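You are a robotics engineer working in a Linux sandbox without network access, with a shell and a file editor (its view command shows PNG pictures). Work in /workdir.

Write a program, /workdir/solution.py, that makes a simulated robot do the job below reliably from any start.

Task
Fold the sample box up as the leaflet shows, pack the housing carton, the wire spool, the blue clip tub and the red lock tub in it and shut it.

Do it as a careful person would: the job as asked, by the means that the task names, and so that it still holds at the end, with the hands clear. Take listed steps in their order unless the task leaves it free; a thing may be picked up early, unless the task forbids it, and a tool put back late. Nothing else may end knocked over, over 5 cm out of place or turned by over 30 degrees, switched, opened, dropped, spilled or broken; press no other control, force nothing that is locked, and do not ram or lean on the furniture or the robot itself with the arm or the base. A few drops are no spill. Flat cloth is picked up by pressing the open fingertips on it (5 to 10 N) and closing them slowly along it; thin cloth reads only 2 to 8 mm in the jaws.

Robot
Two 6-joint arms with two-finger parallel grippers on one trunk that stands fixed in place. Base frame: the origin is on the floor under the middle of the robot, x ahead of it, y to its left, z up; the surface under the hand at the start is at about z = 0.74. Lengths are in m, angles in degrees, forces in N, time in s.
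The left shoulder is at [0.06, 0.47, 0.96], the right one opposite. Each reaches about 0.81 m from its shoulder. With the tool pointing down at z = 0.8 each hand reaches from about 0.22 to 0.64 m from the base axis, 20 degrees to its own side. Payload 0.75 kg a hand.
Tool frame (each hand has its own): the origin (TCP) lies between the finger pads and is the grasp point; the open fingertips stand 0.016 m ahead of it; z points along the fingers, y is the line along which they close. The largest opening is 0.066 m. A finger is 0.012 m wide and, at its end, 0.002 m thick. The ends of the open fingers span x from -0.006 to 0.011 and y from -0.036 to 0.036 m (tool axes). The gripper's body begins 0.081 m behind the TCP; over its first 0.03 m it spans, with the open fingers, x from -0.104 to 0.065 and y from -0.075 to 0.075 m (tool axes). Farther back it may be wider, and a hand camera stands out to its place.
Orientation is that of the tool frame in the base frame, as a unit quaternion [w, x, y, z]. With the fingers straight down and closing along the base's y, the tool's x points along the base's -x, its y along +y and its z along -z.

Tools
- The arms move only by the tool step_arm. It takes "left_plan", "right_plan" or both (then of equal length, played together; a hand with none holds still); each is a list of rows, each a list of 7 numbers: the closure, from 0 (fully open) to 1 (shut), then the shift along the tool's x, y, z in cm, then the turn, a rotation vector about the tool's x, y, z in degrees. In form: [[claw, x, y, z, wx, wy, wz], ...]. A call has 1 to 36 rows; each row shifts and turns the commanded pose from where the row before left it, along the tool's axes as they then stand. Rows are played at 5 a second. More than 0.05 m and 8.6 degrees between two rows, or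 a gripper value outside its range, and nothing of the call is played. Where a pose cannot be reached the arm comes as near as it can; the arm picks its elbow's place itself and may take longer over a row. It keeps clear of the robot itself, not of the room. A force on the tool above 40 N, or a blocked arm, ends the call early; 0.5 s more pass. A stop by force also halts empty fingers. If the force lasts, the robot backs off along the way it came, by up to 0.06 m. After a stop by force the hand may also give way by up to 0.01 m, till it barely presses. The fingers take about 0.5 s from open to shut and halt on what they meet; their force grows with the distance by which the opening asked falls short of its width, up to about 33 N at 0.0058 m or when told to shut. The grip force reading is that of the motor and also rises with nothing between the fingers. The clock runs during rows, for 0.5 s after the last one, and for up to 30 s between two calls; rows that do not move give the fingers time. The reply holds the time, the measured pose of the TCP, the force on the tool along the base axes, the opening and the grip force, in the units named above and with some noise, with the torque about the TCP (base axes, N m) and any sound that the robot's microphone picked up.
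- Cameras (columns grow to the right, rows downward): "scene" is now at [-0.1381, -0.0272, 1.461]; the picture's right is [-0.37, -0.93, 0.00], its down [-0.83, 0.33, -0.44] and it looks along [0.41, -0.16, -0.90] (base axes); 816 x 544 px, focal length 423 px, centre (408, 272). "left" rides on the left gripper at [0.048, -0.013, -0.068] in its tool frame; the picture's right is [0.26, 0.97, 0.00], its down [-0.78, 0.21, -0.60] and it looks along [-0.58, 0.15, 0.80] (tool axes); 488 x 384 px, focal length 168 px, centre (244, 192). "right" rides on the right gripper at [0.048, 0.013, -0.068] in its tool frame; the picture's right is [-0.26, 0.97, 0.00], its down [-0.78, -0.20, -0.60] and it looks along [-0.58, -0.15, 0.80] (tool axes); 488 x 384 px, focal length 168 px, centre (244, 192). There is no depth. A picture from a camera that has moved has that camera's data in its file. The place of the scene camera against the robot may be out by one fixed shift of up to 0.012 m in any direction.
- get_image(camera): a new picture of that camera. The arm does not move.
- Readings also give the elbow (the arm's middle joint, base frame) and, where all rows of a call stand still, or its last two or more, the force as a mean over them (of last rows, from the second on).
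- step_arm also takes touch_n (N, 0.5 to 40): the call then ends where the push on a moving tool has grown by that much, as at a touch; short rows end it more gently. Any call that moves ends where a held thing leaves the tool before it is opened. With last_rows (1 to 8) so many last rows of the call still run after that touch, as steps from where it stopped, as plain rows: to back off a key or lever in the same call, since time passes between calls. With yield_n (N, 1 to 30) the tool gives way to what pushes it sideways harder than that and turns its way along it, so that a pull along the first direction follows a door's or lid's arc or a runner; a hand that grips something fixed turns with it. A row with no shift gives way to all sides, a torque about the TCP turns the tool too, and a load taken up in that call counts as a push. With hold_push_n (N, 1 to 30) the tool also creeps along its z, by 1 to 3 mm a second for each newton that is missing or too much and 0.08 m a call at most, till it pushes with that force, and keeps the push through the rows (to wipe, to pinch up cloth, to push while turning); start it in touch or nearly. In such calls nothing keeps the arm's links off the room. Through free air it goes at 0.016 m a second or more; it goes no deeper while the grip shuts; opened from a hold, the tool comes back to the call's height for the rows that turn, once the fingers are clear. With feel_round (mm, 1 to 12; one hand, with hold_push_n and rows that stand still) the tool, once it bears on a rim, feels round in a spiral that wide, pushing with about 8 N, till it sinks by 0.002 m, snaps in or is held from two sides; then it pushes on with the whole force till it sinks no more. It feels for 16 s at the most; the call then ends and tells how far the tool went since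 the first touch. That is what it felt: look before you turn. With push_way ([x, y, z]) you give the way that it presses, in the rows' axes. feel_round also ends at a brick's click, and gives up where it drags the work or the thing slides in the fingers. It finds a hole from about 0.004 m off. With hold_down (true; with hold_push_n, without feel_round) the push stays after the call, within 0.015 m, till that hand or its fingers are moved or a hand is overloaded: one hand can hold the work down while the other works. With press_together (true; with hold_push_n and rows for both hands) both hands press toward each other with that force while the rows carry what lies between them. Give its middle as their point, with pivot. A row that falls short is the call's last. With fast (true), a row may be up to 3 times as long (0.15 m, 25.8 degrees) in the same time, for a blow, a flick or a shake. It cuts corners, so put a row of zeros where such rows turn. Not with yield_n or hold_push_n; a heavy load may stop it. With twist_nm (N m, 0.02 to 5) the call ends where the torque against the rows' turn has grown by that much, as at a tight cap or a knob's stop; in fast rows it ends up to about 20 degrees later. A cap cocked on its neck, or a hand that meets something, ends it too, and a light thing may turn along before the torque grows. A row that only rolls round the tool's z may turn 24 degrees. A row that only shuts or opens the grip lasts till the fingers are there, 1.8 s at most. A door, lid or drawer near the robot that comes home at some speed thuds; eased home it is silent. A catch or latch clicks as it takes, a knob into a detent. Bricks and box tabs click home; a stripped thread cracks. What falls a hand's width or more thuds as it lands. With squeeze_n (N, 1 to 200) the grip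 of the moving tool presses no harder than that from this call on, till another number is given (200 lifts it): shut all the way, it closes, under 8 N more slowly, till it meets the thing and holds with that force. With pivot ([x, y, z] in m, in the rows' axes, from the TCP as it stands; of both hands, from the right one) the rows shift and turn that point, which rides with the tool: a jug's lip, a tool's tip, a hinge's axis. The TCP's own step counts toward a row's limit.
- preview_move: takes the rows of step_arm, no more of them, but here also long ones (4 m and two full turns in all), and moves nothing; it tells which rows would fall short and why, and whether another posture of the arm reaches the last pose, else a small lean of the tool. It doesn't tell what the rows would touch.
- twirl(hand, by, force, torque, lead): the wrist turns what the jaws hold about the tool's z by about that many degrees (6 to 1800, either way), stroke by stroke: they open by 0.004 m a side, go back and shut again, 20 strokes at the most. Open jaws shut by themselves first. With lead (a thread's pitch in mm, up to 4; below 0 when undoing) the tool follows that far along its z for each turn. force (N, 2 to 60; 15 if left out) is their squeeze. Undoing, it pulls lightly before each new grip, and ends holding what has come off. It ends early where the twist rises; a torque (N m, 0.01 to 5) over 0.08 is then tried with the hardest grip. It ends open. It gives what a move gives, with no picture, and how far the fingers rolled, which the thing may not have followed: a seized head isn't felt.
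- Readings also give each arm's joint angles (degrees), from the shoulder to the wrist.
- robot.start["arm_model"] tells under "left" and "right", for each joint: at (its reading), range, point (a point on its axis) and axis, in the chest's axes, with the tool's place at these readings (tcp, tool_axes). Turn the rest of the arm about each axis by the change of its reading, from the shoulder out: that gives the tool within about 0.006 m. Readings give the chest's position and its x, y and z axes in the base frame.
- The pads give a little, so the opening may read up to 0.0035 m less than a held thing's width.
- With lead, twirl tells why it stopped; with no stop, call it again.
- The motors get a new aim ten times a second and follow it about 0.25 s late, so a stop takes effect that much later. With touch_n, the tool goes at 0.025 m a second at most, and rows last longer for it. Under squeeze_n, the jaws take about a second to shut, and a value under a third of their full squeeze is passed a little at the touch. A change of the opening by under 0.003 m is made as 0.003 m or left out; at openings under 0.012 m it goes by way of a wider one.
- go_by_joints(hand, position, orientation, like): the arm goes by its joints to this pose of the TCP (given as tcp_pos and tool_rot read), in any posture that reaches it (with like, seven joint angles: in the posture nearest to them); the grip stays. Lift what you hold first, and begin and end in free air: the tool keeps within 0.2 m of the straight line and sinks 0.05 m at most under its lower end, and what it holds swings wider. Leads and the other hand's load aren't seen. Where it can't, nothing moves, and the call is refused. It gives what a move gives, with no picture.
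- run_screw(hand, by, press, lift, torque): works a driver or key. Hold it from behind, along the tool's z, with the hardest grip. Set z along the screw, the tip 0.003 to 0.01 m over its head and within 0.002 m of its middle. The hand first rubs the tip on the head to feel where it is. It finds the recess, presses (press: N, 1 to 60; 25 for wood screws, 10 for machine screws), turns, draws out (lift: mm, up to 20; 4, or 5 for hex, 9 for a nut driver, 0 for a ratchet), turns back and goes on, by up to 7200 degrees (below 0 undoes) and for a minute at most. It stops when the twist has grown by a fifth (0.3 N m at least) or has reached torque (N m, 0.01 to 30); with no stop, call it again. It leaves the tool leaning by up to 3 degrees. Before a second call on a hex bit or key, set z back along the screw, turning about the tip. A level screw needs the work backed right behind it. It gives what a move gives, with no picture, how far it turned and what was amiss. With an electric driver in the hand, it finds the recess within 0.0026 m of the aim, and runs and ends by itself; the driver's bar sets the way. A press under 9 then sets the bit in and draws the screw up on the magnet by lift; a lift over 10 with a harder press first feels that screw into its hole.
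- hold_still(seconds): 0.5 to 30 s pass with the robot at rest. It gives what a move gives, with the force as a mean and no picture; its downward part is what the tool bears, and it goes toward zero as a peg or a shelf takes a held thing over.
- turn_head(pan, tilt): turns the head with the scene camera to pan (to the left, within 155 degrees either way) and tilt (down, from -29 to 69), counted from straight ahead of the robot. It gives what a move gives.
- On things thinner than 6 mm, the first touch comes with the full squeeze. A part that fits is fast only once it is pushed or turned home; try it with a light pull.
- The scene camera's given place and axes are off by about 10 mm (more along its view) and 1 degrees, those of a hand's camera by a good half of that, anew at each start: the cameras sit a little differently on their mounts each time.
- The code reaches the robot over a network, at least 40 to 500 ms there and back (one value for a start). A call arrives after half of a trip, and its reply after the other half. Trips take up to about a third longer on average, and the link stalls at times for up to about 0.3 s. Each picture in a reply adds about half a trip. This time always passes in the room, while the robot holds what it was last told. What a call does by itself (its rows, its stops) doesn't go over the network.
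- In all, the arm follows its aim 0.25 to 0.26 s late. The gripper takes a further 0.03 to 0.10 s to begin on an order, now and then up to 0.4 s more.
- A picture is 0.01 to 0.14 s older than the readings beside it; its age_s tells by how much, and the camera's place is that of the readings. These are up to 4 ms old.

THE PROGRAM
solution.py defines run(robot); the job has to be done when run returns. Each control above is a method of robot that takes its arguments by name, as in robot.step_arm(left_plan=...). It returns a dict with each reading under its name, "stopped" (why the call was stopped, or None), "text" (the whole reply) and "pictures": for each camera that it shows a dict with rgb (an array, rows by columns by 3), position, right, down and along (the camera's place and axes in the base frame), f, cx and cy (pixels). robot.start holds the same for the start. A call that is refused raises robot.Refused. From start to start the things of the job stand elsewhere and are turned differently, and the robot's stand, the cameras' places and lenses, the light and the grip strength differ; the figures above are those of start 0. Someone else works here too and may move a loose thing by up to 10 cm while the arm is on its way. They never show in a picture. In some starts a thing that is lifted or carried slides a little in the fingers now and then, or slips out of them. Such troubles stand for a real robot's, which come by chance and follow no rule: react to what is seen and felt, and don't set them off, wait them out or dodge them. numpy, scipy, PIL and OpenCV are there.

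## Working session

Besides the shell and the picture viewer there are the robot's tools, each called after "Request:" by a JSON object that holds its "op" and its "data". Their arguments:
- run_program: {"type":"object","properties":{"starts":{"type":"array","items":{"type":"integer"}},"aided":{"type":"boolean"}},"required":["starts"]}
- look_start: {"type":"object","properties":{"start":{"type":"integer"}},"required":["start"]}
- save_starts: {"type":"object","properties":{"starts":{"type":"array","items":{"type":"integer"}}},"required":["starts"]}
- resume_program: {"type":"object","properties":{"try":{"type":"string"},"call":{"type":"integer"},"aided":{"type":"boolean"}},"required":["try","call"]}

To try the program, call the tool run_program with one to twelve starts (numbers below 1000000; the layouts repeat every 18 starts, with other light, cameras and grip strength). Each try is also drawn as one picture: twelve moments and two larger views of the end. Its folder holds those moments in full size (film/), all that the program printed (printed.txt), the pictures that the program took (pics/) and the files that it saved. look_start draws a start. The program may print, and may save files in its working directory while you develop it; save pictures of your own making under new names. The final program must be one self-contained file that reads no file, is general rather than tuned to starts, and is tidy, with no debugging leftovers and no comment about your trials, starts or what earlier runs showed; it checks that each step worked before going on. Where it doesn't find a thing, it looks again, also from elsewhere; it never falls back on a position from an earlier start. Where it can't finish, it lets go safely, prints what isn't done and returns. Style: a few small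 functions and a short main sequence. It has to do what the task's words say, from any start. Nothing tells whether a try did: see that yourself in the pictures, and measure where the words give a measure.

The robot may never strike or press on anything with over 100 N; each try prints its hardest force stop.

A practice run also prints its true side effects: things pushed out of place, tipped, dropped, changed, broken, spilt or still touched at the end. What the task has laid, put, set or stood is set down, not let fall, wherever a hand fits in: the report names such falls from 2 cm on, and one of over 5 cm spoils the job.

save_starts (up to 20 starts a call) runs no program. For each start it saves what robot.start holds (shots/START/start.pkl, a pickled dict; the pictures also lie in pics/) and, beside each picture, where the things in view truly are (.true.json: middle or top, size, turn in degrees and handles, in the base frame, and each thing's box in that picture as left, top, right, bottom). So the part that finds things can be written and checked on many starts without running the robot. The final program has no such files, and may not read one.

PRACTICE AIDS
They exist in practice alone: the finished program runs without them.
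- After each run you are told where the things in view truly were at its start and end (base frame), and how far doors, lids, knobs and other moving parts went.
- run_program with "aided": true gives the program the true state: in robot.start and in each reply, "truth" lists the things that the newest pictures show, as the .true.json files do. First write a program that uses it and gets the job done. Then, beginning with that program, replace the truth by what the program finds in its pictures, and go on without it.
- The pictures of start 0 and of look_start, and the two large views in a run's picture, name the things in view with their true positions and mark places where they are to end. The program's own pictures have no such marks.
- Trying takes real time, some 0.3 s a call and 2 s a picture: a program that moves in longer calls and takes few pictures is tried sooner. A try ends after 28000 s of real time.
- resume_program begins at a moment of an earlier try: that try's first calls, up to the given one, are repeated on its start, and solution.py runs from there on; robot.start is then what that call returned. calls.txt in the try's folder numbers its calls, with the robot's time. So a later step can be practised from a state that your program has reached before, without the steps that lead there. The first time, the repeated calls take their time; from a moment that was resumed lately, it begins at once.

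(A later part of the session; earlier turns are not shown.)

View /workdir/v/a.png

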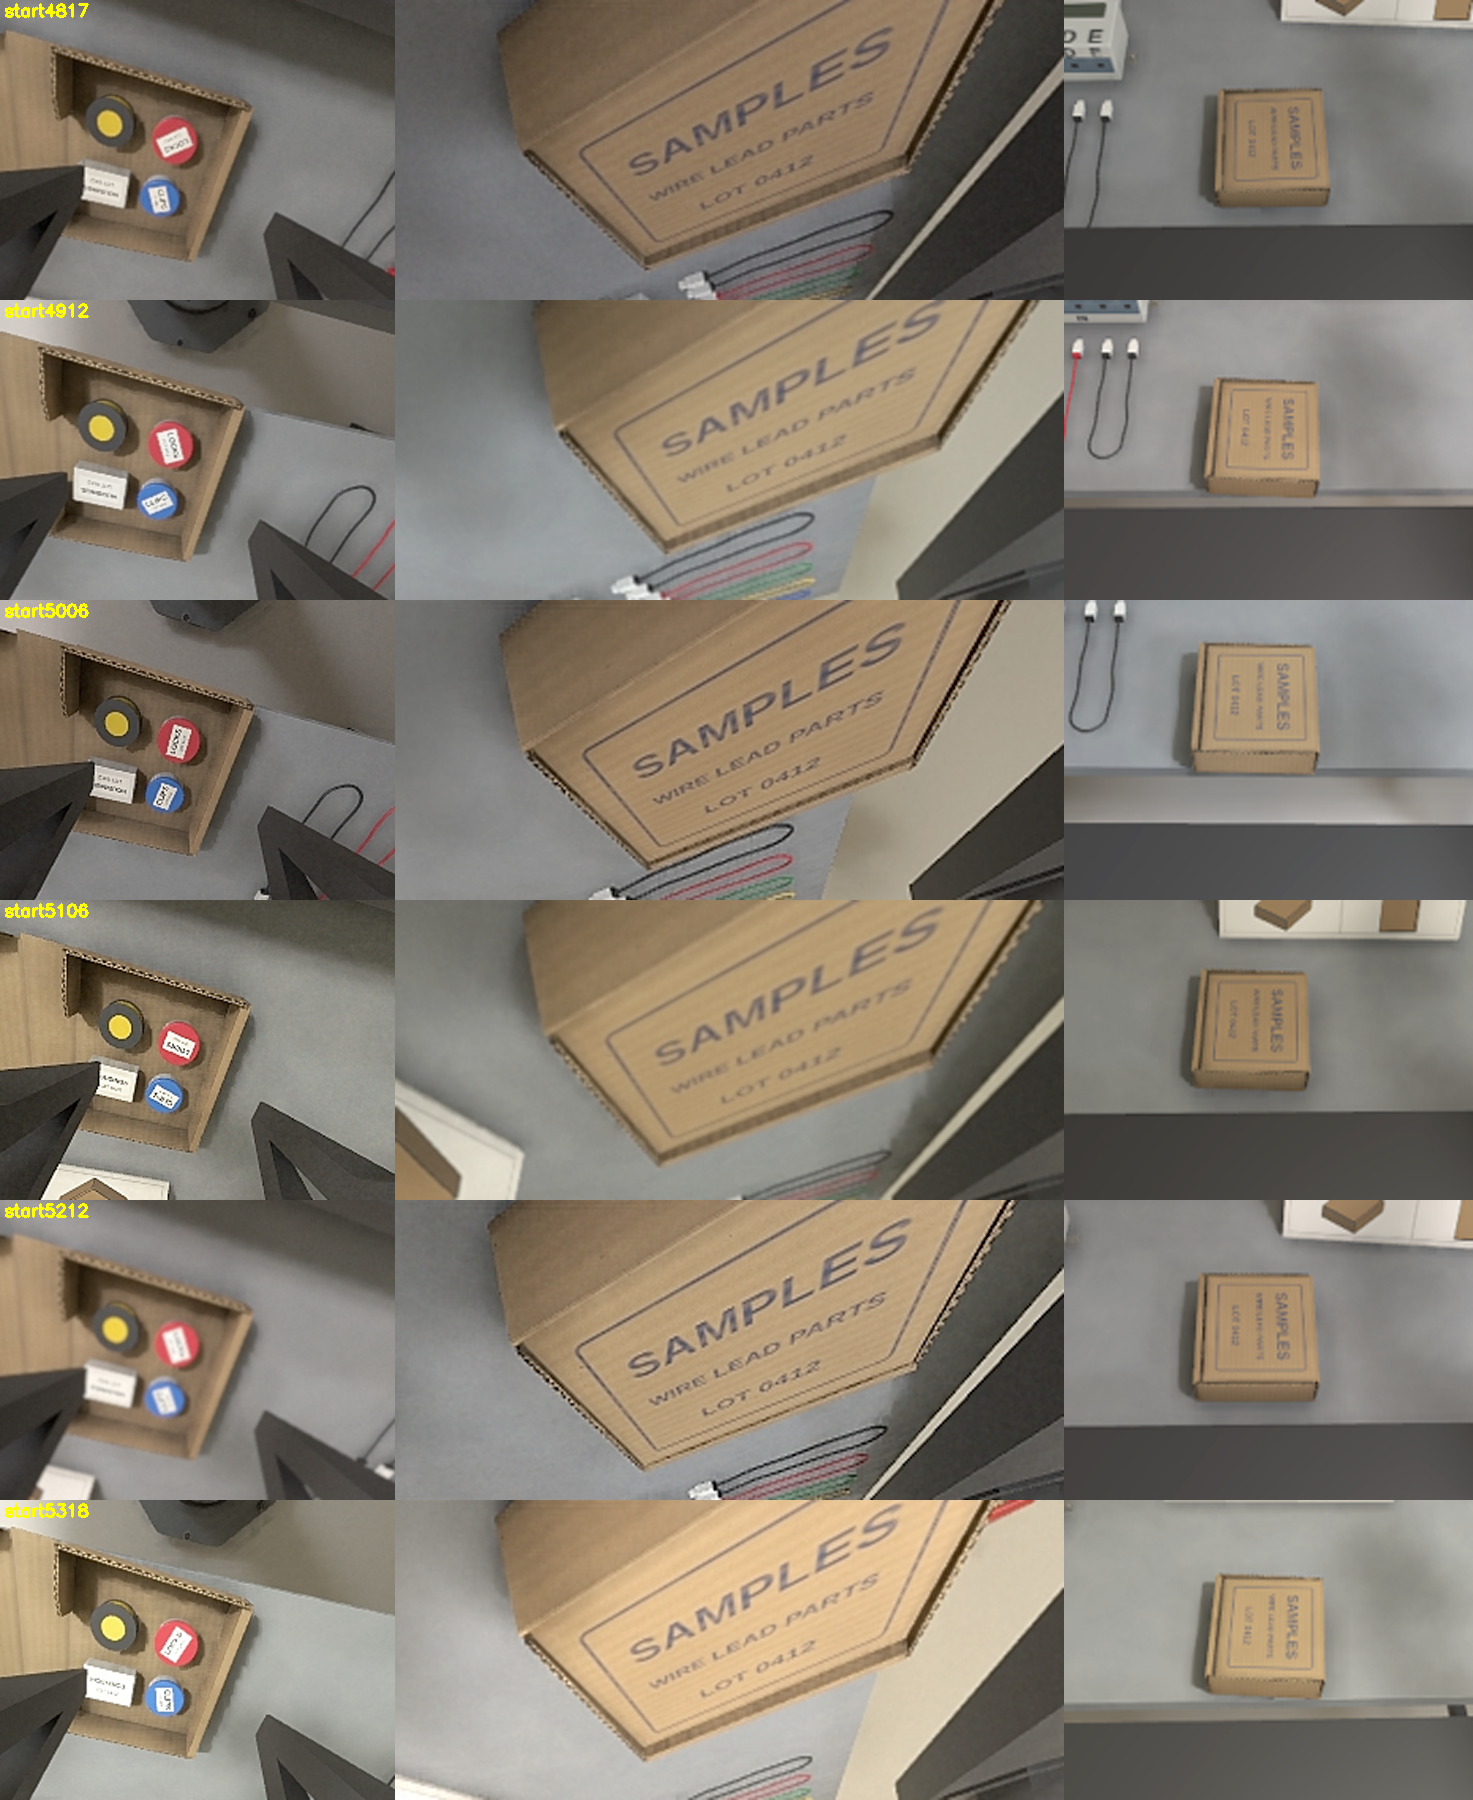

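```bash
cd /workdir && sed -n 1650,1790p solution.py
```

```text
        """The shut fingers at a panel's outer face, the hand leaning to the box's front."""
        place = apply(self.box.bent(**angles).frame(name), (reach, 0, -depth))
        place[2] = max(place[2], TABLE + 7)
        return pose_of(self.box.pose[:3, :3], place) @ turn(X, -lean) @ turn(Z, 90) @ tip(camera)

    def behind_lid(self, back, lid, reach, lean, camera):
        """The right hand at the lid's outer face, its fingers' flanks clear of the lid's end."""
        depth = 2.5 + (154.4 - reach) * np.tan(np.radians(max(0, 102 - lean - back - lid)))
        return self.poking("lid", reach, depth, -lean, camera, back=back, lid=lid)

    def guiding(self, lid, flap, reach):
        """The left fingertips at the flap's outer face."""
        return Step(self.poking("flap", reach, 2.5, 45, back=90, lid=lid, flap=flap), 0, 0, pace=8)

    def raise_lid(self):
        """The left hand holds the tray while the right pushes the lid up; returns its way on.

        The back wall is stood up first, from close to the crease, so that the wings clear the ears.
        """
        left, right = self.arms
        rest, outward = self.box.angles["lid"], self.box.pose[:3, 1]
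        way = [(self.box.angles["back"] - 5, rest, 140, 45), (50, rest, 135, 42), (58, 26, 90, 45),
               (64, 26, 20, 45), (82, 20, 20, 40), (90, 44, 55, 22), (90, 68, 55, 20),
               (90, 79, 55, 20), (90, 84, 55, 20), (90, 88, 55, 20)]
        camera = right.easiest({c: [self.behind_lid(*place, c) for place in way] for c in (1, -1)})
        legs = [[Step(self.behind_lid(*place, camera), 0) for place in between(start, end, 7)]
                for start, end in zip(way, way[1:])]
        anchor, start = self.poking("top", 4, 1.5, 42), self.behind_lid(*way[0], camera)
        aside = shift(*-45 * outward) @ start
        self.jump(left, shift(z=50) @ anchor)
        self.move(left, Step(gap=0), Step(anchor, pace=10),
                  Step(push=-3 * outward - 14 * Z, rows=3))
        self.jump(right, shift(z=90) @ aside)
        self.move(right, Step(aside, 0, pace=12), Step(start, pace=10), *sum(legs[:-4], []))
        return legs[-4:]

    def push_lid(self):
        """The right hand pushes the lid down while the left guides the flap in."""
        left, right = self.arms
        over, down, tucked, home = self.raise_lid()
        tucked, home = tucked[-1].pose, home[-1].pose
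        self.move(left, Step(push=0, rows=2), self.guiding(68, 55, 60))
        self.move(right, *over)
        self.move(left, self.guiding(66, 50, 26),
                  *[self.guiding(65, angle, 26) for angle in sweep(60, 112)])
        self.move_both({
            right: down,
            left: [self.guiding(*place) for place in between((65, 112, 26), (75, 109, 27), 7)]})
        self.move_both({right: [Step(tucked, push=4, rows=4), Step(rows=2)],
                        left: [Step(rows=3), self.guiding(84, 95, 8)._replace(rows=3)]})
        need(right.pose[2, 3] < right.aim[2, 3] + 4.5, "the flap did not go in")
        self.move(left, self.guiding(79, 30, 50))
        self.move(right, Step(home, rows=4), Step(rows=15), Step(push=0),
                  Step(shift(z=15) @ home, pace=3))
        self.unpin(right)
        self.park(right)

    def is_shut(self, slack):
        return self.box.angles["back"] + self.box.angles["lid"] > 180 - slack

    def shut(self):
        """Shut the lid, press it flush with the front wall and see from behind that it stays so."""
        left, right = self.arms
        self.inspect(left, 20)
        if not self.is_shut(15):
            self.push_lid()
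        seam = self.box.pose @ shift(0, 70, 48.5) @ turn(Z, 90) @ tip()
        self.jump(left, shift(z=70) @ seam)
        self.move(left, Step(shift(z=45) @ seam, 14), Step(seam, pace=5), Step(push=8, rows=3),
                  Step(rows=25), Step(push=0), Step(shift(z=15) @ seam, pace=3),
                  Step(shift(z=70) @ seam, 60))
        self.park()
        self.box = self.box.bent(back=88, lid=92, flap=88)
        behind = shift(50, -130, 150) @ turn(Z, -15) @ turn(X, 55) @ tip(-1)
        self.jump(right, self.box.pose @ behind)
        self.move(right, Step(gap=OPEN, rows=3))
        seen = self.glance(right, maybe("back, lid", (88, 75)))
        need(seen and self.is_shut(6), "the lid does not stay shut")


# ---------------------------------------------------------------- the job

def stations(start, edge, shoulder):
    """Where the box lies for the far side, the near side and all the rest.

    Each place suits the arms' reach and keeps the creases behind the table's near edge.
    """
    def stretch(pose):
        return distance(apply(pose, (112, -55, 0)), shoulder)

    y, farther = np.clip(start[1, 3] + 30, -170, -90), max(0, edge - 263)
    if stretch(start) > 530:
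        x = min(start[0, 3], max(330, edge + 88))
        nearer = [lying(x, y - aside, rotvec(start)[2]) for aside in range(0, 100, 5)]
        start = next((pose for pose in nearer if stretch(pose) < 518), nearer[-1])
    sides = {"far side": 70, "near side": 70}
    return [Box(start, sides | {"near side": 0}),
            Box(lying(max(398, edge + 102), y + 10, 0), sides),
            Box(lying(338 + farther, -30 + 0.4 * farther, 0), sides)]


class Job(Folder):
    """Takes the steps in turn, and again where one did not work."""

    def plan(self):
        """Map the table and choose where the box will lie."""
        self.take_stock()
        picture = self.overview()
        eye = picture.pose[:3, 3]
        things = clearance(shadow(self.box, PLAN, eye)) < 12
        for place in self.places():
            things |= distance(PLAN, place + 12 * unit((place - eye) * (1, 1, 0))) < 54
        bare, low = (bare_table(picture, clearance(things) < 40, blur) for blur in (1, 9))
        edge = PLAN[(bare.sum(1) > 20).argmax(), 0, 0]
        self.table = (bare | things) & (PLAN[..., 0] >= edge)
        self.headroom = clearance(~(low | things | (PLAN[..., 0] < edge + 30)))
        self.stations = stations(self.box.pose, edge, self.right.shoulder)

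    def recover(self, doubts):
        """Let go, find the box again and see how far the creases in doubt are folded."""
        self.let_go()
        if doubts:
            fit = self.search(self.overview(), others=doubts[0])
            if fit.support > 0.35:
                self.box = Box(levelled(fit.model.pose), self.box.angles)
            crease = min(doubts[0][0])
            arm = self.left if "front" in crease else self.right
            self.inspect(arm, -150 if crease == "back" else 20, *doubts * 2)

    def attempt(self, step, station=None, *doubts):
        """Do a step with the box at its station and the way clear, in up to eight tries."""
        for tries in range(8):
            try:
                if tries:
                    self.recover(doubts)
                if station is not None:
                    self.take_stock()
                    self.clear_way(self.stations[station:])
                    self.bring(self.stations[station].pose)
                return step()
            except Trouble as trouble:
```

```bash
cd /workdir && ls runs/100_start5318; for s in 4817 4912 5006 5106 5212 5318; do echo == $s; tail -14 runs/100_start$s/calls.txt | cut -c1-200; done; sed -n 1,60p dev/replay2.py
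```

```text
calls.txt
film
film.png
pics
printed.txt
solution.py
== 4817
389 821.7 s step_arm
390 827.3 s step_arm
391 829.1 s step_arm
392 830.9 s go_by_joints
393 833.2 s go_by_joints
394 841.0 s step_arm
395 844.2 s step_arm
396 846.3 s go_by_joints
397 848.9 s go_by_joints
398 850.6 s step_arm
399 850.7 s get_image
400 853.0 s step_arm
401 854.8 s step_arm
402 856.9 s go_by_joints
== 4912
388 850.4 s step_arm
389 856.3 s step_arm
390 858.1 s step_arm
391 859.9 s go_by_joints
392 862.3 s go_by_joints
393 870.1 s step_arm
394 873.6 s step_arm
395 875.7 s go_by_joints
396 878.4 s go_by_joints
397 880.3 s step_arm
398 880.4 s get_image
399 882.8 s step_arm
400 884.6 s step_arm
401 886.8 s go_by_joints
== 5006
400 986.0 s step_arm
401 991.9 s step_arm
402 994.3 s step_arm
403 996.6 s go_by_joints
404 999.0 s go_by_joints
405 1007.1 s step_arm
406 1010.3 s step_arm
407 1012.8 s go_by_joints
408 1015.5 s go_by_joints
409 1017.6 s step_arm
410 1017.9 s get_image
411 1020.7 s step_arm
412 1022.7 s step_arm
413 1025.2 s go_by_joints
== 5106
382 846.4 s step_arm
383 852.1 s step_arm
384 854.1 s step_arm
385 856.0 s go_by_joints
386 858.4 s go_by_joints
387 866.2 s step_arm
388 869.3 s step_arm
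389 871.4 s go_by_joints
390 874.2 s go_by_joints
391 875.6 s step_arm
392 875.7 s get_image
393 878.2 s step_arm
394 880.0 s step_arm
395 882.2 s go_by_joints
== 5212
376 819.0 s step_arm
377 824.7 s step_arm
378 826.5 s step_arm
379 828.4 s go_by_joints
380 830.8 s go_by_joints
381 838.7 s step_arm
382 841.9 s step_arm
383 844.2 s go_by_joints
384 846.9 s go_by_joints
385 848.3 s step_arm
386 848.4 s get_image
387 850.8 s step_arm
388 852.6 s step_arm
389 854.9 s go_by_joints
== 5318
350 811.7 s step_arm
351 817.6 s step_arm
352 819.8 s step_arm
353 821.7 s go_by_joints
354 824.2 s go_by_joints
355 832.1 s step_arm
356 835.5 s step_arm
357 837.8 s go_by_joints
358 840.6 s go_by_joints
359 842.5 s step_arm
360 842.7 s get_image
361 845.3 s step_arm
362 847.2 s step_arm
363 849.5 s go_by_joints
# replays an unaided try on its pictures and prints the fits: replay2.py RUN START FIRSTPIC [lostpics...]
import sys,glob,json,pickle,numpy as np,cv2,traceback
sys.path.insert(0,'/workdir/dev'); sys.path.insert(0,'/workdir/src'); sys.dont_write_bytecode=True
import fake,lib
run,n,first=sys.argv[1],int(sys.argv[2]),int(sys.argv[3]); lost=set(map(int,sys.argv[4:]))
files=[f for f in sorted(glob.glob(f'/workdir/runs/{run}/pics/*.png')) if '/000_' not in f]
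class Done(Exception): pass
class R(fake.Fake):
    last=0
    def check(s): pass
    @property
    def width(s):
        fr=[f for f,_ in traceback.walk_stack(sys._getframe()) if f.f_code.co_name in('pick','move_part')]
        if fr: return 2e-3*lib.PARTS[fr[0].f_locals['name']][0][1]
        if [1 for f,_ in traceback.walk_stack(sys._getframe()) if f.f_code.co_name=='grasp' and f.f_locals['layers']==3]: return .008
        return 0. if s.last in lost else .003
    def get_image(s,camera):
        if not files: raise Done
        f=files.pop(0); assert camera in f,(f,camera); s.last=int(f.split('/')[-1][:3])
        d=json.load(open(f[:-3]+'json')); d['rgb']=cv2.imread(f)[...,::-1].copy(); return dict(pictures={camera:d})
short=lambda n:''.join(w[0] for w in n.split()) if ' ' in n else n
saved={}
class J(lib.Job):
    def glance(s,arm,*doubts,**k):
        fl=[f for f,_ in traceback.walk_stack(sys._getframe()) if f.f_code.co_name=='flip']
        if fl: doubts=[lib.maybe(fl[0].f_locals['name'],8,14,20,26,32,40)]
        before=s.box; ok=lib.Job.glance(s,arm,*doubts,**k)
        if r.last>=first:
            saved[r.last]=(s.pic,before,doubts,k,arm.pose,s.box)
            print(r.last,[f.name for f in traceback.extract_stack()][-2:-5:-1],ok,f'{s.sup:.2f}',s.box.pose[:3,3].round(1),lib.rotvec(s.box.pose).round(1),{short(k):round(v) for k,v in s.box.angles.items() if abs(v)>1})
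        return ok
    def picture(s,arm):
        if files and arm.name in files[0]:
            d=json.load(open(files[0][:-3]+'json'))
            for _ in range(8): arm.joints=arm.refine(arm.joints,lib.camera_pose(d)@lib.inv(arm.given_mount))
        s.pic=lib.Job.picture(s,arm); return s.pic
    def note_fit(s,arm,picture,fit): s.sup=fit.support
    def push_lid(s):
        if 'STOP' in __import__('os').environ: raise Done
        lib.Job.push_lid(s)
_need=lib.need
lib.need=lambda ok,msg: None if msg in('the inner wall did not come down','the tabs did not click home') else _need(ok,msg)
r=R(n); job=J(r,r.start)
try:
    for i,st in enumerate(lib.steps(job)): job.attempt(*st[1:])
except (Done,lib.Trouble,AssertionError) as e: print('end',repr(e))
for a in job.arms: print(a.name,np.degrees(a.offset).round(1),lib.twist_of(a.mount@lib.inv(a.given_mount),a.mount[:3,3]).round(1))
pickle.dump(saved,open(f'/tmp/saved_{n}.pkl','wb'))
job.robot=None; job.brightest={}; job.pic=None; job.__class__=lib.Job; pickle.dump(job,open(f'/workdir/dev/job_{n}.pkl','wb'))
```

Request:
{"op": "run_program", "data": {"starts": [5409,5508,5601,5702,5811,5908]}}

```text
start 5409: the program ran to its end; ended at 820 s after 411 calls; force stops 1, the hardest at 40 N; side effects: none; picture: runs/101_start5409/film.png
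truly, at the start (base frame, m): sample box middle [0.444, -0.294, 0.741], turned 145.0 degrees; housing carton middle [0.302, 0.057, 0.751], turned 2.0 degrees; sample box inside top [0.443, -0.295, 0.743], turned 145.0 degrees; wire spool middle [0.538, -0.026, 0.751], turned -67.0 degrees; blue clip tub middle [0.299, 0.18, 0.751], turned -149.0 degrees; red lock tub middle [0.502, 0.11, 0.751], turned -172.0 degrees; sample box right side middle [0.353, -0.231, 0.741], turned to 0.0 degrees (shut 90.0, open 0.0); sample box right front ear middle [0.415, -0.143, 0.741], turned to -0.0 degrees (shut 90.0, open 0.0); sample box right back ear middle [0.294, -0.317, 0.741], turned to 0.0 degrees (shut 90.0, open 0.0); sample box front wall middle [0.504, -0.208, 0.741], turned to -0.0 degrees (shut 90.0, open 0.0); black lead plug middle [0.417, 0.256, 0.746], turned -90.0 degrees; black test lead middle [0.298, 0.279, 0.743]; sample box wall top middle [0.519, -0.186, 0.741], turned to -0.0 degrees (shut 90.0, open 0.0); sample box back wall middle [0.383, -0.38, 0.741], turned to -0.0 degrees (shut 90.0, open 0.0); sample box inner wall middle [0.534, -0.164, 0.741], turned to 0.0 degrees (shut 90.0, open 0.0); black lead plug middle [0.417, 0.302, 0.746], turned -90.0 degrees
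truly, at the end (base frame, m): sample box middle [0.34, -0.03, 0.741], turned 179.0 degrees; housing carton middle [0.487, 0.186, 0.751], turned -33.0 degrees; sample box inside top [0.34, -0.031, 0.743], turned 179.0 degrees; wire spool middle [0.538, -0.022, 0.751], turned -73.0 degrees; blue clip tub middle [0.418, 0.186, 0.751], turned -139.0 degrees; red lock tub middle [0.502, 0.11, 0.751], turned -172.0 degrees; sample box lid flap middle [0.335, -0.309, 0.801], turned to 71.9 degrees (shut 90.0, open 0.0); red test lead middle [0.298, 0.377, 0.743]; sample box right lid wing middle [0.253, -0.23, 0.785], turned to 86.6 degrees (shut 90.0, open 0.0); black test lead middle [0.298, 0.279, 0.743]; red lead plug middle [0.417, 0.4, 0.746], turned -90.0 degrees; sample box lid middle [0.336, -0.232, 0.767], turned to -0.8 degrees (shut 90.0, open 0.0); green lead plug middle [0.417, 0.452, 0.746], turned -90.0 degrees; red lead plug middle [0.417, 0.354, 0.746], turned -90.0 degrees; black lead plug middle [0.417, 0.302, 0.746], turned -90.0 degrees; sample box left lid wing middle [0.419, -0.233, 0.785], turned to 87.1 degrees (shut 90.0, open 0.0)
truly, parts that move: sample box right side turns from 90 (shut) to 0 (open) degrees: 0 at the start, 0 to 145.8 on the way, 89.4 at the end; sample box right front ear turns from 90 (shut) to 0 (open) degrees: -0 at the start, -21.5 to 145.1 on the way, 89.6 at the end; sample box right back ear turns from 90 (shut) to 0 (open) degrees: 0 at the start, -21.8 to 156.7 on the way, 89.9 at the end; sample box front wall turns from 90 (shut) to 0 (open) degrees: -0 at the start, -0.5 to 91 on the way, 89.4 at the end; sample box wall top turns from 90 (shut) to 0 (open) degrees: -0 at the start, -0.3 to 97.4 on the way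, 90.2 at the end; sample box back wall turns from 90 (shut) to 0 (open) degrees: -0 at the start, -1.7 to 36.1 on the way, 12.4 at the end; sample box inner wall turns from 90 (shut) to 0 (open) degrees: 0 at the start, 0 to 108.4 on the way, 88.9 at the end; sample box left side turns from 90 (shut) to 0 (open) degrees: 0 at the start, 0 to 140.5 on the way, 89.4 at the end
Trouble: a finger came down on the housing carton
Trouble: a finger came down on the housing carton
Trouble: a finger came down on the housing carton
Trouble: a finger came down on the housing carton
Trouble: a finger came down on the housing carton
Trouble: a finger came down on the housing carton
Trouble: a finger came down on the housing carton
Trouble: a finger came down on the housing carton
Not done: pack the parts; shut the lid

start 5508: the program ran to its end; ended at 1069 s after 485 calls; force stops 2, the hardest at 40 N; side effects: none; picture: runs/101_start5508/film.png
truly, at the start (base frame, m): sample box middle [0.339, -0.216, 0.741], turned -167.0 degrees; housing carton middle [0.286, 0.046, 0.751], turned -101.0 degrees; sample box inside top [0.34, -0.218, 0.743], turned -167.0 degrees; wire spool middle [0.492, 0.062, 0.751], turned -16.0 degrees; blue clip tub middle [0.525, -0.127, 0.751], turned 113.0 degrees; red lock tub middle [0.368, 0.114, 0.751], turned 20.0 degrees; black test lead middle [0.348, 0.229, 0.743]; sample box inner wall middle [0.304, -0.062, 0.741], turned to 0.0 degrees (shut 90.0, open 0.0); black lead plug middle [0.467, 0.206, 0.746], turned -90.0 degrees; sample box wall top middle [0.31, -0.088, 0.741], turned to -0.0 degrees (shut 90.0, open 0.0); sample box left front ear middle [0.423, -0.087, 0.741], turned to -0.0 degrees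 (shut 90.0, open 0.0); sample box front wall middle [0.316, -0.114, 0.741], turned to -0.0 degrees (shut 90.0, open 0.0); black lead plug middle [0.467, 0.252, 0.746], turned -90.0 degrees; sample box left side middle [0.447, -0.192, 0.741], turned to 0.0 degrees (shut 90.0, open 0.0); sample box back wall middle [0.363, -0.319, 0.741], turned to -0.0 degrees (shut 90.0, open 0.0); sample box right side middle [0.232, -0.241, 0.741], turned to 0.0 degrees (shut 90.0, open 0.0)
truly, at the end (base frame, m): sample box middle [0.341, -0.029, 0.741], turned 176.0 degrees; housing carton middle [0.526, 0.137, 0.751], turned -35.0 degrees; sample box inside top [0.341, -0.03, 0.743], turned 176.0 degrees; wire spool middle [0.496, 0.09, 0.751], turned -3.0 degrees; blue clip tub middle [0.54, -0.21, 0.751], turned 104.0 degrees; red lock tub middle [0.472, 0.151, 0.751], turned 31.0 degrees; sample box lid flap middle [0.321, -0.306, 0.804], turned to 71.6 degrees (shut 90.0, open 0.0); sample box right lid wing middle [0.244, -0.223, 0.786], turned to 88.9 degrees (shut 90.0, open 0.0); red test lead middle [0.348, 0.327, 0.743]; sample box lid middle [0.327, -0.231, 0.767], turned to 3.0 degrees (shut 90.0, open 0.0); sample box left lid wing middle [0.409, -0.236, 0.786], turned to 87.2 degrees (shut 90.0, open 0.0); black test lead middle [0.348, 0.229, 0.743]; green lead plug middle [0.467, 0.402, 0.746], turned -90.0 degrees; red lead plug middle [0.467, 0.35, 0.746], turned -90.0 degrees; red lead plug middle [0.467, 0.304, 0.746], turned -90.0 degrees; black lead plug middle [0.467, 0.252, 0.746], turned -90.0 degrees
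truly, parts that move: sample box inner wall turns from 90 (shut) to 0 (open) degrees: 0 at the start, 0 to 109.6 on the way, 89.1 at the end; sample box wall top turns from 90 (shut) to 0 (open) degrees: -0 at the start, -0.3 to 96.9 on the way, 90.1 at the end; sample box left front ear turns from 90 (shut) to 0 (open) degrees: -0 at the start, -12.4 to 143.7 on the way, 89.6 at the end; sample box front wall turns from 90 (shut) to 0 (open) degrees: -0 at the start, -4.7 to 91 on the way, 89.4 at the end; sample box left side turns from 90 (shut) to 0 (open) degrees: 0 at the start, 0 to 142.2 on the way, 89.3 at the end; sample box back wall turns from 90 (shut) to 0 (open) degrees: -0 at the start, -3.6 to 10.2 on the way, 10.2 at the end; sample box right side turns from 90 (shut) to 0 (open) degrees: 0 at the start, 0 to 145.7 on the way, 89.3 at the end; sample box left back ear turns from 90 (shut) to 0 (open) degrees: 0 at the start, -12.7 to 155.1 on the way, 89.8 at the end
Trouble: stopped in row 22 (left hand): the force on the tool passed its limit at 40 N (the readings are from after the stop); the commanded pose is now the measured one
Trouble: a finger came down on the housing carton
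Trouble: a finger came down on the housing carton
Trouble: a finger came down on the housing carton
Trouble: a finger came down on the housing carton
Trouble: a finger came down on the housing carton
Trouble: a finger came down on the housing carton
Trouble: a finger came down on the housing carton
Trouble: a finger came down on the housing carton
Not done: pack the parts; shut the lid

start 5601: the program ran to its end; ended at 896 s after 410 calls; force stops 0; side effects: none; picture: runs/101_start5601/film.png
truly, at the start (base frame, m): sample box middle [0.35, -0.116, 0.741], turned -158.0 degrees; housing carton middle [0.304, 0.216, 0.751], turned 91.0 degrees; sample box inside top [0.351, -0.117, 0.743], turned -158.0 degrees; wire spool middle [0.548, 0.074, 0.751], turned 131.0 degrees; blue clip tub middle [0.396, 0.13, 0.751], turned -26.0 degrees; red lock tub middle [0.436, 0.231, 0.751], turned -134.0 degrees; sample box front wall middle [0.311, -0.018, 0.741], turned to -0.0 degrees (shut 90.0, open 0.0); sample box wall top middle [0.301, 0.007, 0.741], turned to -0.0 degrees (shut 90.0, open 0.0); sample box left side middle [0.453, -0.075, 0.741], turned to 0.0 degrees (shut 90.0, open 0.0); sample box inner wall middle [0.291, 0.031, 0.741], turned to 0.0 degrees (shut 90.0, open 0.0); sample box left front ear middle [0.412, 0.025, 0.741], turned to -0.0 degrees (shut 90.0, open 0.0); sample box right side middle [0.248, -0.157, 0.741], turned to 0.0 degrees (shut 90.0, open 0.0); sample box right front ear middle [0.208, -0.057, 0.741], turned to -0.0 degrees (shut 90.0, open 0.0); sample box back wall middle [0.39, -0.214, 0.741], turned to -0.0 degrees (shut 90.0, open 0.0); sample box left back ear middle [0.491, -0.172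, 0.741], turned to 0.0 degrees (shut 90.0, open 0.0); sample box right back ear middle [0.287, -0.254, 0.741], turned to 0.0 degrees (shut 90.0, open 0.0)
truly, at the end (base frame, m): sample box middle [0.337, -0.022, 0.741], turned 177.0 degrees; housing carton middle [0.368, -0.054, 0.754], turned 88.0 degrees; sample box inside top [0.337, -0.024, 0.743], turned 177.0 degrees; wire spool middle [0.302, -0.051, 0.754], turned 77.0 degrees; blue clip tub middle [0.37, 0.007, 0.754], turned -73.0 degrees; red lock tub middle [0.306, 0.009, 0.754], turned 165.0 degrees; red test lead middle [0.348, 0.427, 0.743]; black test lead middle [0.348, 0.329, 0.743]; red lead plug middle [0.467, 0.404, 0.746], turned -90.0 degrees; red lead plug middle [0.467, 0.45, 0.746], turned -90.0 degrees; black lead plug middle [0.467, 0.352, 0.746], turned -90.0 degrees; green lead plug middle [0.467, 0.502, 0.746], turned -90.0 degrees; black lead plug middle [0.467, 0.306, 0.746], turned -90.0 degrees; orange t-shirt middle [0.411, -0.649, 0.77], its own corners (two of the hem, then the upper outer ends) [[0.357, -0.667, 0.741], [0.369, -0.604, 0.741], [0.398, -0.553, 0.741], [0.457, -0.671, 0.745]], the middle of its top edge [0.4, -0.596, 0.771], 21% lying open; sample box right back ear middle [0.273, -0.097, 0.765], turned to 89.4 degrees (shut 90.0, open 0.0)
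truly, parts that move: sample box front wall turns from 90 (shut) to 0 (open) degrees: -0 at the start, -3.4 to 91 on the way, 89.4 at the end; sample box wall top turns from 90 (shut) to 0 (open) degrees: -0 at the start, -0.3 to 97.2 on the way, 88.6 at the end; sample box left side turns from 90 (shut) to 0 (open) degrees: 0 at the start, 0 to 141.6 on the way, 89.3 at the end; sample box inner wall turns from 90 (shut) to 0 (open) degrees: 0 at the start, 0 to 104.2 on the way, 90.5 at the end; sample box left front ear turns from 90 (shut) to 0 (open) degrees: -0 at the start, -11.2 to 142.6 on the way, 89.6 at the end; sample box right side turns from 90 (shut) to 0 (open) degrees: 0 at the start, 0 to 146 on the way, 89.3 at the end; sample box right front ear turns from 90 (shut) to 0 (open) degrees: -0 at the start, -21.8 to 145.6 on the way, 89.6 at the end; sample box back wall turns from 90 (shut) to 0 (open) degrees: -0 at the start, -2 to 90.6 on the way, 87.3 at the end
Trouble: the hand missed the housing carton
The box is folded, packed and shut.

start 5702: the program ran to its end; ended at 906 s after 392 calls; force stops 0; side effects: none; picture: runs/101_start5702/film.png
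truly, at the start (base frame, m): sample box middle [0.377, -0.211, 0.741], turned 145.0 degrees; housing carton middle [0.513, 0.104, 0.751], turned -119.0 degrees; sample box inside top [0.376, -0.212, 0.743], turned 145.0 degrees; wire spool middle [0.378, 0.039, 0.751], turned 30.0 degrees; blue clip tub middle [0.432, 0.174, 0.751], turned -150.0 degrees; red lock tub middle [0.276, 0.058, 0.751], turned 143.0 degrees; sample box front wall middle [0.437, -0.124, 0.741], turned to -0.0 degrees (shut 90.0, open 0.0); sample box right side middle [0.287, -0.148, 0.741], turned to 0.0 degrees (shut 90.0, open 0.0); sample box wall top middle [0.453, -0.102, 0.741], turned to -0.0 degrees (shut 90.0, open 0.0); sample box right front ear middle [0.348, -0.06, 0.741], turned to -0.0 degrees (shut 90.0, open 0.0); sample box left side middle [0.468, -0.274, 0.741], turned to 0.0 degrees (shut 90.0, open 0.0); sample box inner wall middle [0.468, -0.081, 0.741], turned to 0.0 degrees (shut 90.0, open 0.0); sample box back wall middle [0.317, -0.297, 0.741], turned to -0.0 degrees (shut 90.0, open 0.0); sample box left front ear middle [0.529, -0.185, 0.741], turned to -0.0 degrees (shut 90.0, open 0.0); sample box right back ear middle [0.227, -0.234, 0.741], turned to 0.0 degrees (shut 90.0, open 0.0); black test lead middle [0.348, 0.279, 0.743]
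truly, at the end (base frame, m): sample box middle [0.34, -0.033, 0.741], turned 176.0 degrees; housing carton middle [0.368, -0.067, 0.754], turned -94.0 degrees; sample box inside top [0.34, -0.034, 0.743], turned 176.0 degrees; wire spool middle [0.303, -0.062, 0.754], turned -11.0 degrees; blue clip tub middle [0.371, -0.004, 0.754], turned 164.0 degrees; red lock tub middle [0.309, 0.0, 0.754], turned 113.0 degrees; red test lead middle [0.348, 0.377, 0.743]; black test lead middle [0.348, 0.279, 0.743]; red lead plug middle [0.467, 0.4, 0.746], turned -90.0 degrees; green lead plug middle [0.467, 0.452, 0.746], turned -90.0 degrees; red lead plug middle [0.467, 0.354, 0.746], turned -90.0 degrees; black lead plug middle [0.467, 0.302, 0.746], turned -90.0 degrees; black lead plug middle [0.467, 0.256, 0.746], turned -90.0 degrees; sample box right back ear middle [0.274, -0.106, 0.765], turned to 89.5 degrees (shut 90.0, open 0.0); sample box back wall middle [0.334, -0.115, 0.765], turned to 87.5 degrees (shut 90.0, open 0.0); orange t-shirt middle [0.411, -0.699, 0.77], its own corners (two of the hem, then the upper outer ends) [[0.357, -0.717, 0.741], [0.369, -0.654, 0.741], [0.399, -0.602, 0.741], [0.457, -0.72, 0.745]], the middle of its top edge [0.4, -0.646, 0.771], 21% lying open
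truly, parts that move: sample box front wall turns from 90 (shut) to 0 (open) degrees: -0 at the start, -2.1 to 91 on the way, 89.4 at the end; sample box right side turns from 90 (shut) to 0 (open) degrees: 0 at the start, 0 to 145.3 on the way, 89.3 at the end; sample box wall top turns from 90 (shut) to 0 (open) degrees: -0 at the start, -0.3 to 97.5 on the way, 90 at the end; sample box right front ear turns from 90 (shut) to 0 (open) degrees: -0 at the start, -20.1 to 145.6 on the way, 89.6 at the end; sample box left side turns from 90 (shut) to 0 (open) degrees: 0 at the start, 0 to 142.5 on the way, 89.3 at the end; sample box inner wall turns from 90 (shut) to 0 (open) degrees: 0 at the start, 0 to 108.1 on the way, 89.1 at the end; sample box back wall turns from 90 (shut) to 0 (open) degrees: -0 at the start, -1.7 to 90.6 on the way, 87.5 at the end; sample box left front ear turns from 90 (shut) to 0 (open) degrees: -0 at the start, -13.1 to 143.7 on the way, 89.6 at the end
The box is folded, packed and shut.

start 5811: the program ran to its end; ended at 859 s after 398 calls; force stops 0; side effects: none; picture: runs/101_start5811/film.png
truly, at the start (base frame, m): sample box middle [0.397, -0.085, 0.741], turned 154.0 degrees; housing carton middle [0.427, 0.2, 0.751], turned 137.0 degrees; sample box inside top [0.396, -0.087, 0.743], turned 154.0 degrees; wire spool middle [0.561, 0.115, 0.751], turned 86.0 degrees; blue clip tub middle [0.521, 0.298, 0.751], turned 116.0 degrees; red lock tub middle [0.502, 0.197, 0.751], turned 92.0 degrees; sample box right side middle [0.298, -0.037, 0.741], turned to 0.0 degrees (shut 90.0, open 0.0); sample box right back ear middle [0.252, -0.131, 0.741], turned to 0.0 degrees (shut 90.0, open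 0.0); sample box right front ear middle [0.346, 0.06, 0.741], turned to -0.0 degrees (shut 90.0, open 0.0); sample box back wall middle [0.351, -0.18, 0.741], turned to -0.0 degrees (shut 90.0, open 0.0); sample box front wall middle [0.444, 0.009, 0.741], turned to -0.0 degrees (shut 90.0, open 0.0); sample box right lid wing middle [0.215, -0.228, 0.741], turned to 0.0 degrees (shut 90.0, open 0.0); sample box wall top middle [0.456, 0.033, 0.741], turned to -0.0 degrees (shut 90.0, open 0.0); sample box lid middle [0.306, -0.269, 0.741], turned to -0.0 degrees (shut 90.0, open 0.0); sample box inner wall middle [0.467, 0.057, 0.741], turned to 0.0 degrees (shut 90.0, open 0.0); sample box left side middle [0.496, -0.134, 0.741], turned to 0.0 degrees (shut 90.0, open 0.0)
truly, at the end (base frame, m): sample box middle [0.333, -0.016, 0.741], turned 178.0 degrees; housing carton middle [0.362, -0.053, 0.754], turned 90.0 degrees; sample box inside top [0.333, -0.017, 0.743], turned 178.0 degrees; wire spool middle [0.297, -0.051, 0.754], turned 30.0 degrees; blue clip tub middle [0.364, 0.01, 0.754], turned 45.0 degrees; red lock tub middle [0.3, 0.014, 0.754], turned 33.0 degrees; black test lead middle [0.398, 0.429, 0.743]; red test lead middle [0.398, 0.527, 0.743]; orange t-shirt middle [0.461, -0.549, 0.77], its own corners (two of the hem, then the upper outer ends) [[0.407, -0.567, 0.741], [0.419, -0.504, 0.741], [0.449, -0.452, 0.741], [0.507, -0.57, 0.745]], the middle of its top edge [0.45, -0.496, 0.771], 21% lying open; black lead plug middle [0.517, 0.406, 0.746], turned -90.0 degrees; black lead plug middle [0.517, 0.452, 0.746], turned -90.0 degrees; red lead plug middle [0.517, 0.504, 0.746], turned -90.0 degrees
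truly, parts that move: sample box right side turns from 90 (shut) to 0 (open) degrees: 0 at the start, 0 to 146.2 on the way, 89.6 at the end; sample box right back ear turns from 90 (shut) to 0 (open) degrees: 0 at the start, -22.7 to 157.4 on the way, 90.8 at the end; sample box right front ear turns from 90 (shut) to 0 (open) degrees: -0 at the start, -22.4 to 146 on the way, 89.6 at the end; sample box back wall turns from 90 (shut) to 0 (open) degrees: -0 at the start, -3.7 to 90.6 on the way, 88.5 at the end; sample box front wall turns from 90 (shut) to 0 (open) degrees: -0 at the start, -2.7 to 91 on the way, 89.4 at the end; sample box right lid wing turns from 90 (shut) to 0 (open) degrees: 0 at the start, 0 to 148 on the way, 87.8 at the end; sample box wall top turns from 90 (shut) to 0 (open) degrees: -0 at the start, -0.4 to 97.2 on the way, 89 at the end; sample box lid turns from 90 (shut) to 0 (open) degrees: -0 at the start, -10.4 to 94 on the way, 94 at the end
The box is folded, packed and shut.

start 5908: the program ran to its end; ended at 901 s after 369 calls; force stops 1, the hardest at 40 N; side effects: none; picture: runs/101_start5908/film.png
truly, at the start (base frame, m): sample box middle [0.421, -0.126, 0.741], turned 159.0 degrees; housing carton middle [0.322, 0.191, 0.751], turned 9.0 degrees; sample box inside top [0.42, -0.128, 0.743], turned 159.0 degrees; wire spool middle [0.37, 0.294, 0.751], turned -61.0 degrees; blue clip tub middle [0.543, 0.116, 0.751], turned 141.0 degrees; red lock tub middle [0.508, 0.218, 0.751], turned 77.0 degrees; black lead plug middle [0.467, 0.356, 0.746], turned -90.0 degrees; black lead plug middle [0.467, 0.402, 0.746], turned -90.0 degrees; black test lead middle [0.348, 0.379, 0.743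]; red lead plug middle [0.467, 0.454, 0.746], turned -90.0 degrees; sample box right side middle [0.318, -0.086, 0.741], turned to 0.0 degrees (shut 90.0, open 0.0); red lead plug middle [0.467, 0.5, 0.746], turned -90.0 degrees; sample box right front ear middle [0.358, 0.014, 0.741], turned to -0.0 degrees (shut 90.0, open 0.0); red test lead middle [0.348, 0.477, 0.743]; sample box right back ear middle [0.28, -0.184, 0.741], turned to 0.0 degrees (shut 90.0, open 0.0); green lead plug middle [0.467, 0.552, 0.746], turned -90.0 degrees
truly, at the end (base frame, m): sample box middle [0.332, -0.029, 0.741], turned 177.0 degrees; housing carton middle [0.362, -0.062, 0.754], turned -93.0 degrees; sample box inside top [0.332, -0.031, 0.743], turned 177.0 degrees; wire spool middle [0.296, -0.061, 0.754], turned -124.0 degrees; blue clip tub middle [0.364, 0.0, 0.754], turned 84.0 degrees; red lock tub middle [0.301, 0.004, 0.754], turned 13.0 degrees; black test lead middle [0.348, 0.379, 0.743]; red test lead middle [0.348, 0.477, 0.743]; orange t-shirt middle [0.411, -0.599, 0.77], its own corners (two of the hem, then the upper outer ends) [[0.357, -0.617, 0.741], [0.369, -0.554, 0.741], [0.398, -0.503, 0.741], [0.457, -0.621, 0.745]], the middle of its top edge [0.4, -0.546, 0.771], 21% lying open; black lead plug middle [0.467, 0.402, 0.746], turned -90.0 degrees; red lead plug middle [0.467, 0.454, 0.746], turned -90.0 degrees; black lead plug middle [0.467, 0.356, 0.746], turned -90.0 degrees; red lead plug middle [0.467, 0.5, 0.746], turned -90.0 degrees; green lead plug middle [0.467, 0.552, 0.746], turned -90.0 degrees; sample box right back ear middle [0.268, -0.105, 0.765], turned to 89.4 degrees (shut 90.0, open 0.0); sample box back wall middle [0.328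, -0.112, 0.765], turned to 87.3 degrees (shut 90.0, open 0.0)
truly, parts that move: sample box right side turns from 90 (shut) to 0 (open) degrees: 0 at the start, 0 to 146.5 on the way, 89.2 at the end; sample box right front ear turns from 90 (shut) to 0 (open) degrees: -0 at the start, -23.1 to 145.9 on the way, 89.6 at the end; sample box right back ear turns from 90 (shut) to 0 (open) degrees: 0 at the start, -23.5 to 157.8 on the way, 89.4 at the end; sample box front wall turns from 90 (shut) to 0 (open) degrees: -0 at the start, -2.3 to 90.9 on the way, 89.4 at the end; sample box wall top turns from 90 (shut) to 0 (open) degrees: -0 at the start, -0.3 to 96.9 on the way, 88.8 at the end; sample box back wall turns from 90 (shut) to 0 (open) degrees: -0 at the start, -3.4 to 90.6 on the way, 87.3 at the end; sample box inner wall turns from 90 (shut) to 0 (open) degrees: 0 at the start, 0 to 108.5 on the way, 90.4 at the end; sample box right lid wing turns from 90 (shut) to 0 (open) degrees: 0 at the start, 0 to 148.4 on the way, 88 at the end
The box is folded, packed and shut.
```

```bash
cd /workdir && n=$(grep -n "a finger came down" solution.py | cut -d: -f1); sed -n $((n-75)),$((n+45))p solution.py; tail -32 runs/101_start5409/calls.txt; ls runs/101_start5409/pics | grep png | tail -12;  ls runs/101_start5508/pics | grep png | tail -12
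```

```text
def holding(lean, tilt):
    """The hand round a part at the origin, closing along x and leaning to -y and to x."""
    return shift(z=7 + 0.4 * abs(tilt)) @ turn(X, lean) @ turn(Y, tilt) @ tip(-1)


class Packer(Looker):
    """Clears the parts out of the box's way and packs them."""

    def places(self, but=None):
        return [pose[:3, 3] for name, pose in self.parts.items() if name != but]

    def stretch(self, name, arm):
        return distance(self.parts[name][:3, 3], arm.shoulder)

    def off_box(self):
        return clearance(shadow(self.box, PLAN, ABOVE))

    def crowding(self, places, outward):
        """How near the camera and the motor of a hand at these places come to bulky things."""
        cells = [(places + span * outward - PLAN[0, 0])[..., 1::-1] / CELL for span in (-80, 60)]
        return sum((40 - sample(self.headroom, cell)).clip(0) for cell in cells)

    def carriage(self, start, goal):
        """A part's way from one pose to another, as low as the things on the table allow."""
        edges, way = self.box.standing(), []
        for pose in [blend(start, goal, t) for t in np.linspace(0, 1, 9)]:
            near = edges[distance(edges, pose[:3, 3]) < 80]
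            way.append(shift(z=near[:, 2].max(initial=TABLE + HEIGHT) + 12 - pose[2, 3]) @ pose)
        return [start, *way, goal]

    def choose_grip(self, arm, name, goal, leans=LEANS):
        """How to turn the hand on a part, and hold it, so that it can be taken to the goal."""
        part, edges = self.parts[name], self.box.standing()
        straight = facing(part[:3, 3], arm)
        poses = ([straight @ turn(Z, yaw) for yaw in range(-120, 121, 20)] if PARTS[name][1]
                 else [part @ turn(Z, yaw) for yaw in (90, -90)])

        def cost(pose):
            room = min(min(distance(edges, finger).min(initial=99) - 8,
                           distance(self.places(name), finger).min() - 28)
                       for finger in apply(pose, [36 * X, -36 * X]))
            crowding = self.crowding(pose[None, :3, 3], pose[:3, 1]).item()
            return abs(rotvec(inv(straight) @ pose)[2]) + 20 * max(0, 10 - room) + 4 * crowding

        poses = sorted(poses, key=cost)[:3]
        for tilts, lean, pose in product([[0], [10, -10]], leans, poses):
            for hold in [holding(lean, tilt) for tilt in tilts]:
                way = [shift(z=70) @ pose, *self.carriage(pose, goal)]
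                if arm.margin([step @ hold for step in way]) > 7:
                    return pose, hold
        return None

    def spot(self, arm, name, level, within=110):
        """Update a part's place from the hand's picture; returns by how much it changed."""
        before = self.parts.pop(name)
        pose = find_part(self.picture(arm), name, shift(*before[:2, 3], level), within)
        need(pose is not None, f"the {name} is not where it should be")
        self.parts[name] = pose
        return distance(pose[:3, 3], before[:3, 3])

    def pick(self, arm, name, goal, leans):
        """Look at a part from above and grip it; returns its pose and the hand's hold on it."""
        for _ in range(3):
            grip = self.choose_grip(arm, name, goal, leans)
            need(grip, f"the {name} is out of reach")
            pose, hold = grip
            self.jump(arm, shift(z=85) @ pose @ hold)
            self.move(arm, Step(shift(z=65) @ pose @ hold, OPEN))
            if self.spot(arm, name, pose[2, 3]) < 25:
                break
        seen = self.parts[name]
        error = 0 if PARTS[name][1] else (rotvec(inv(pose) @ seen)[2] % 180) - 90
        pose = pose_of((pose @ turn(Z, error))[:3, :3], seen[:3, 3])
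        self.move(arm, Step(shift(z=35) @ pose @ hold), Step(pose @ hold, pace=10), Step(rows=2))
        need(arm.pose[2, 3] < arm.aim[2, 3] + 7, f"a finger came down on the {name}")
        self.move(arm, Step(gap=0, rows=4), Step(rows=2))
        need(-8 < arm.opening - 2 * PARTS[name][0][1] < 4, f"the hand missed the {name}")
        return pose, hold

    def move_part(self, arm, name, goal, leans=LEANS):
        self.park(self.left if arm is self.right else self.right)
        pose, hold = self.pick(arm, name, goal, leans)
        way = [step @ hold for step in self.carriage(pose, goal)]
        arm.way_back = way[-2::-1]
        self.move(arm, Step(way[1], pace=12), *map(Step, way[2:-1]),
                  Step(shift(z=25) @ way[-1], pace=12), Step(rows=2))
        need(arm.opening > 25, f"the {name} was lost on the way")
        if arm.pose[2, 3] > arm.aim[2, 3] + 7:
            self.shunned.append(goal[:3, 3])
            raise Trouble(f"something is in the way of the {name}")
        self.move(arm, Step(shift(z=-1) @ way[-1], pace=8), Step(rows=2))
        arm.way_back, self.parts[name] = [], goal @ turn(Z, 90)
        self.move(arm, Step(gap=arm.opening + 13, rows=3), Step(rows=1),
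                  Step(shift(z=30) @ way[-1], pace=12), Step(shift(z=80) @ way[-1]), Step(gap=OPEN))

    def relocate(self, arm, name, allowed, cost=0):
        """Move a part to the best bare place of those allowed; False if this hand cannot."""
        open_table, reach = clearance(~self.table), distance(PLAN, arm.shoulder)
        apart = np.min([distance(PLAN, place) for place in self.places(name) + self.shunned], 0)
        way = distance(PLAN, self.parts[name][:3, 3])
        crowding = self.crowding(PLAN, unit((PLAN - arm.shoulder) * (1, 1, 0)))
        allowed = (allowed & (open_table > 40) & (apart > 60) & (way > 10) & (crowding < 15)
                   & (reach < 672) & (PLAN[..., 0] > 285) & (self.off_box() > 40))
        cost = (cost + 0.1 * way + 0.7 * (70 - open_table).clip(0) + 2 * (70 - apart).clip(0)
                + crowding + (np.abs(reach - 430) - 100).clip(0))
        goal = facing(PLAN.reshape(-1, 3)[(cost + 1e6 * ~allowed).argmin()], arm)
        if not (allowed.any() and self.choose_grip(arm, name, goal)):
            return False
        self.move_part(arm, name, goal)
        return True

    def room(self, stations):
        """Where on PLAN a part would be in the way of the box or the hands at these stations."""
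        taken = np.zeros(PLAN.shape[:2], bool)
        for start, end in zip([self.box] + stations, stations):
            for t in np.linspace(0, 1, 6):
                taken |= shadow(Box(blend(start.pose, end.pose, t), start.angles), PLAN, ABOVE)
        x, y, _ = np.moveaxis(apply(inv(stations[-1].pose), PLAN), -1, 0)
        return (clearance(taken) < 30) | (np.abs(x + 20) < 85) & (y > 0) & (y < 270)

380 772.5 s step_arm
381 774.4 s go_by_joints
382 774.4 s get_image
383 777.7 s go_by_joints
384 777.8 s get_image
385 779.6 s go_by_joints
386 780.9 s step_arm
387 780.9 s get_image
388 783.4 s step_arm
389 785.8 s step_arm
390 787.5 s step_arm
391 789.4 s go_by_joints
392 789.4 s get_image
393 792.7 s go_by_joints
394 792.7 s get_image
395 794.5 s go_by_joints
396 795.8 s step_arm
397 795.8 s get_image
398 798.3 s step_arm
399 800.6 s step_arm
400 802.4 s step_arm
401 804.3 s go_by_joints
402 804.3 s get_image
403 807.6 s go_by_joints
404 807.6 s get_image
405 809.5 s go_by_joints
406 810.8 s step_arm
407 810.8 s get_image
408 813.2 s step_arm
409 816.0 s step_arm
410 817.8 s step_arm
411 819.6 s go_by_joints
414_scene.png
416_left.png
419_left.png
424_scene.png
426_left.png
429_left.png
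434_scene.png
436_left.png
439_left.png
444_scene.png
446_left.png
449_left.png
494_left.png
497_left.png
500_left.png
505_scene.png
507_left.png
510_left.png
513_left.png
518_scene.png
520_left.png
523_right.png
526_left.png
529_left.png
```

```bash
cd /workdir && python3 - <<'E'
import glob,cv2,numpy as np
rows=[]
for s in (5409,5508):
    f=[x for x in sorted(glob.glob(f'runs/101_start{s}/pics/*.png'))][-4:]
    ims=[]
    for x in f:
        im=cv2.resize(cv2.imread(x),(488,384)); cv2.putText(im,x.split('/')[-1],(3,15),0,.5,(0,255,255),1); ims.append(im)
    rows.append(np.hstack(ims))
cv2.imwrite('v/b.png',np.vstack(rows))
E
```

```text
(no output)
```

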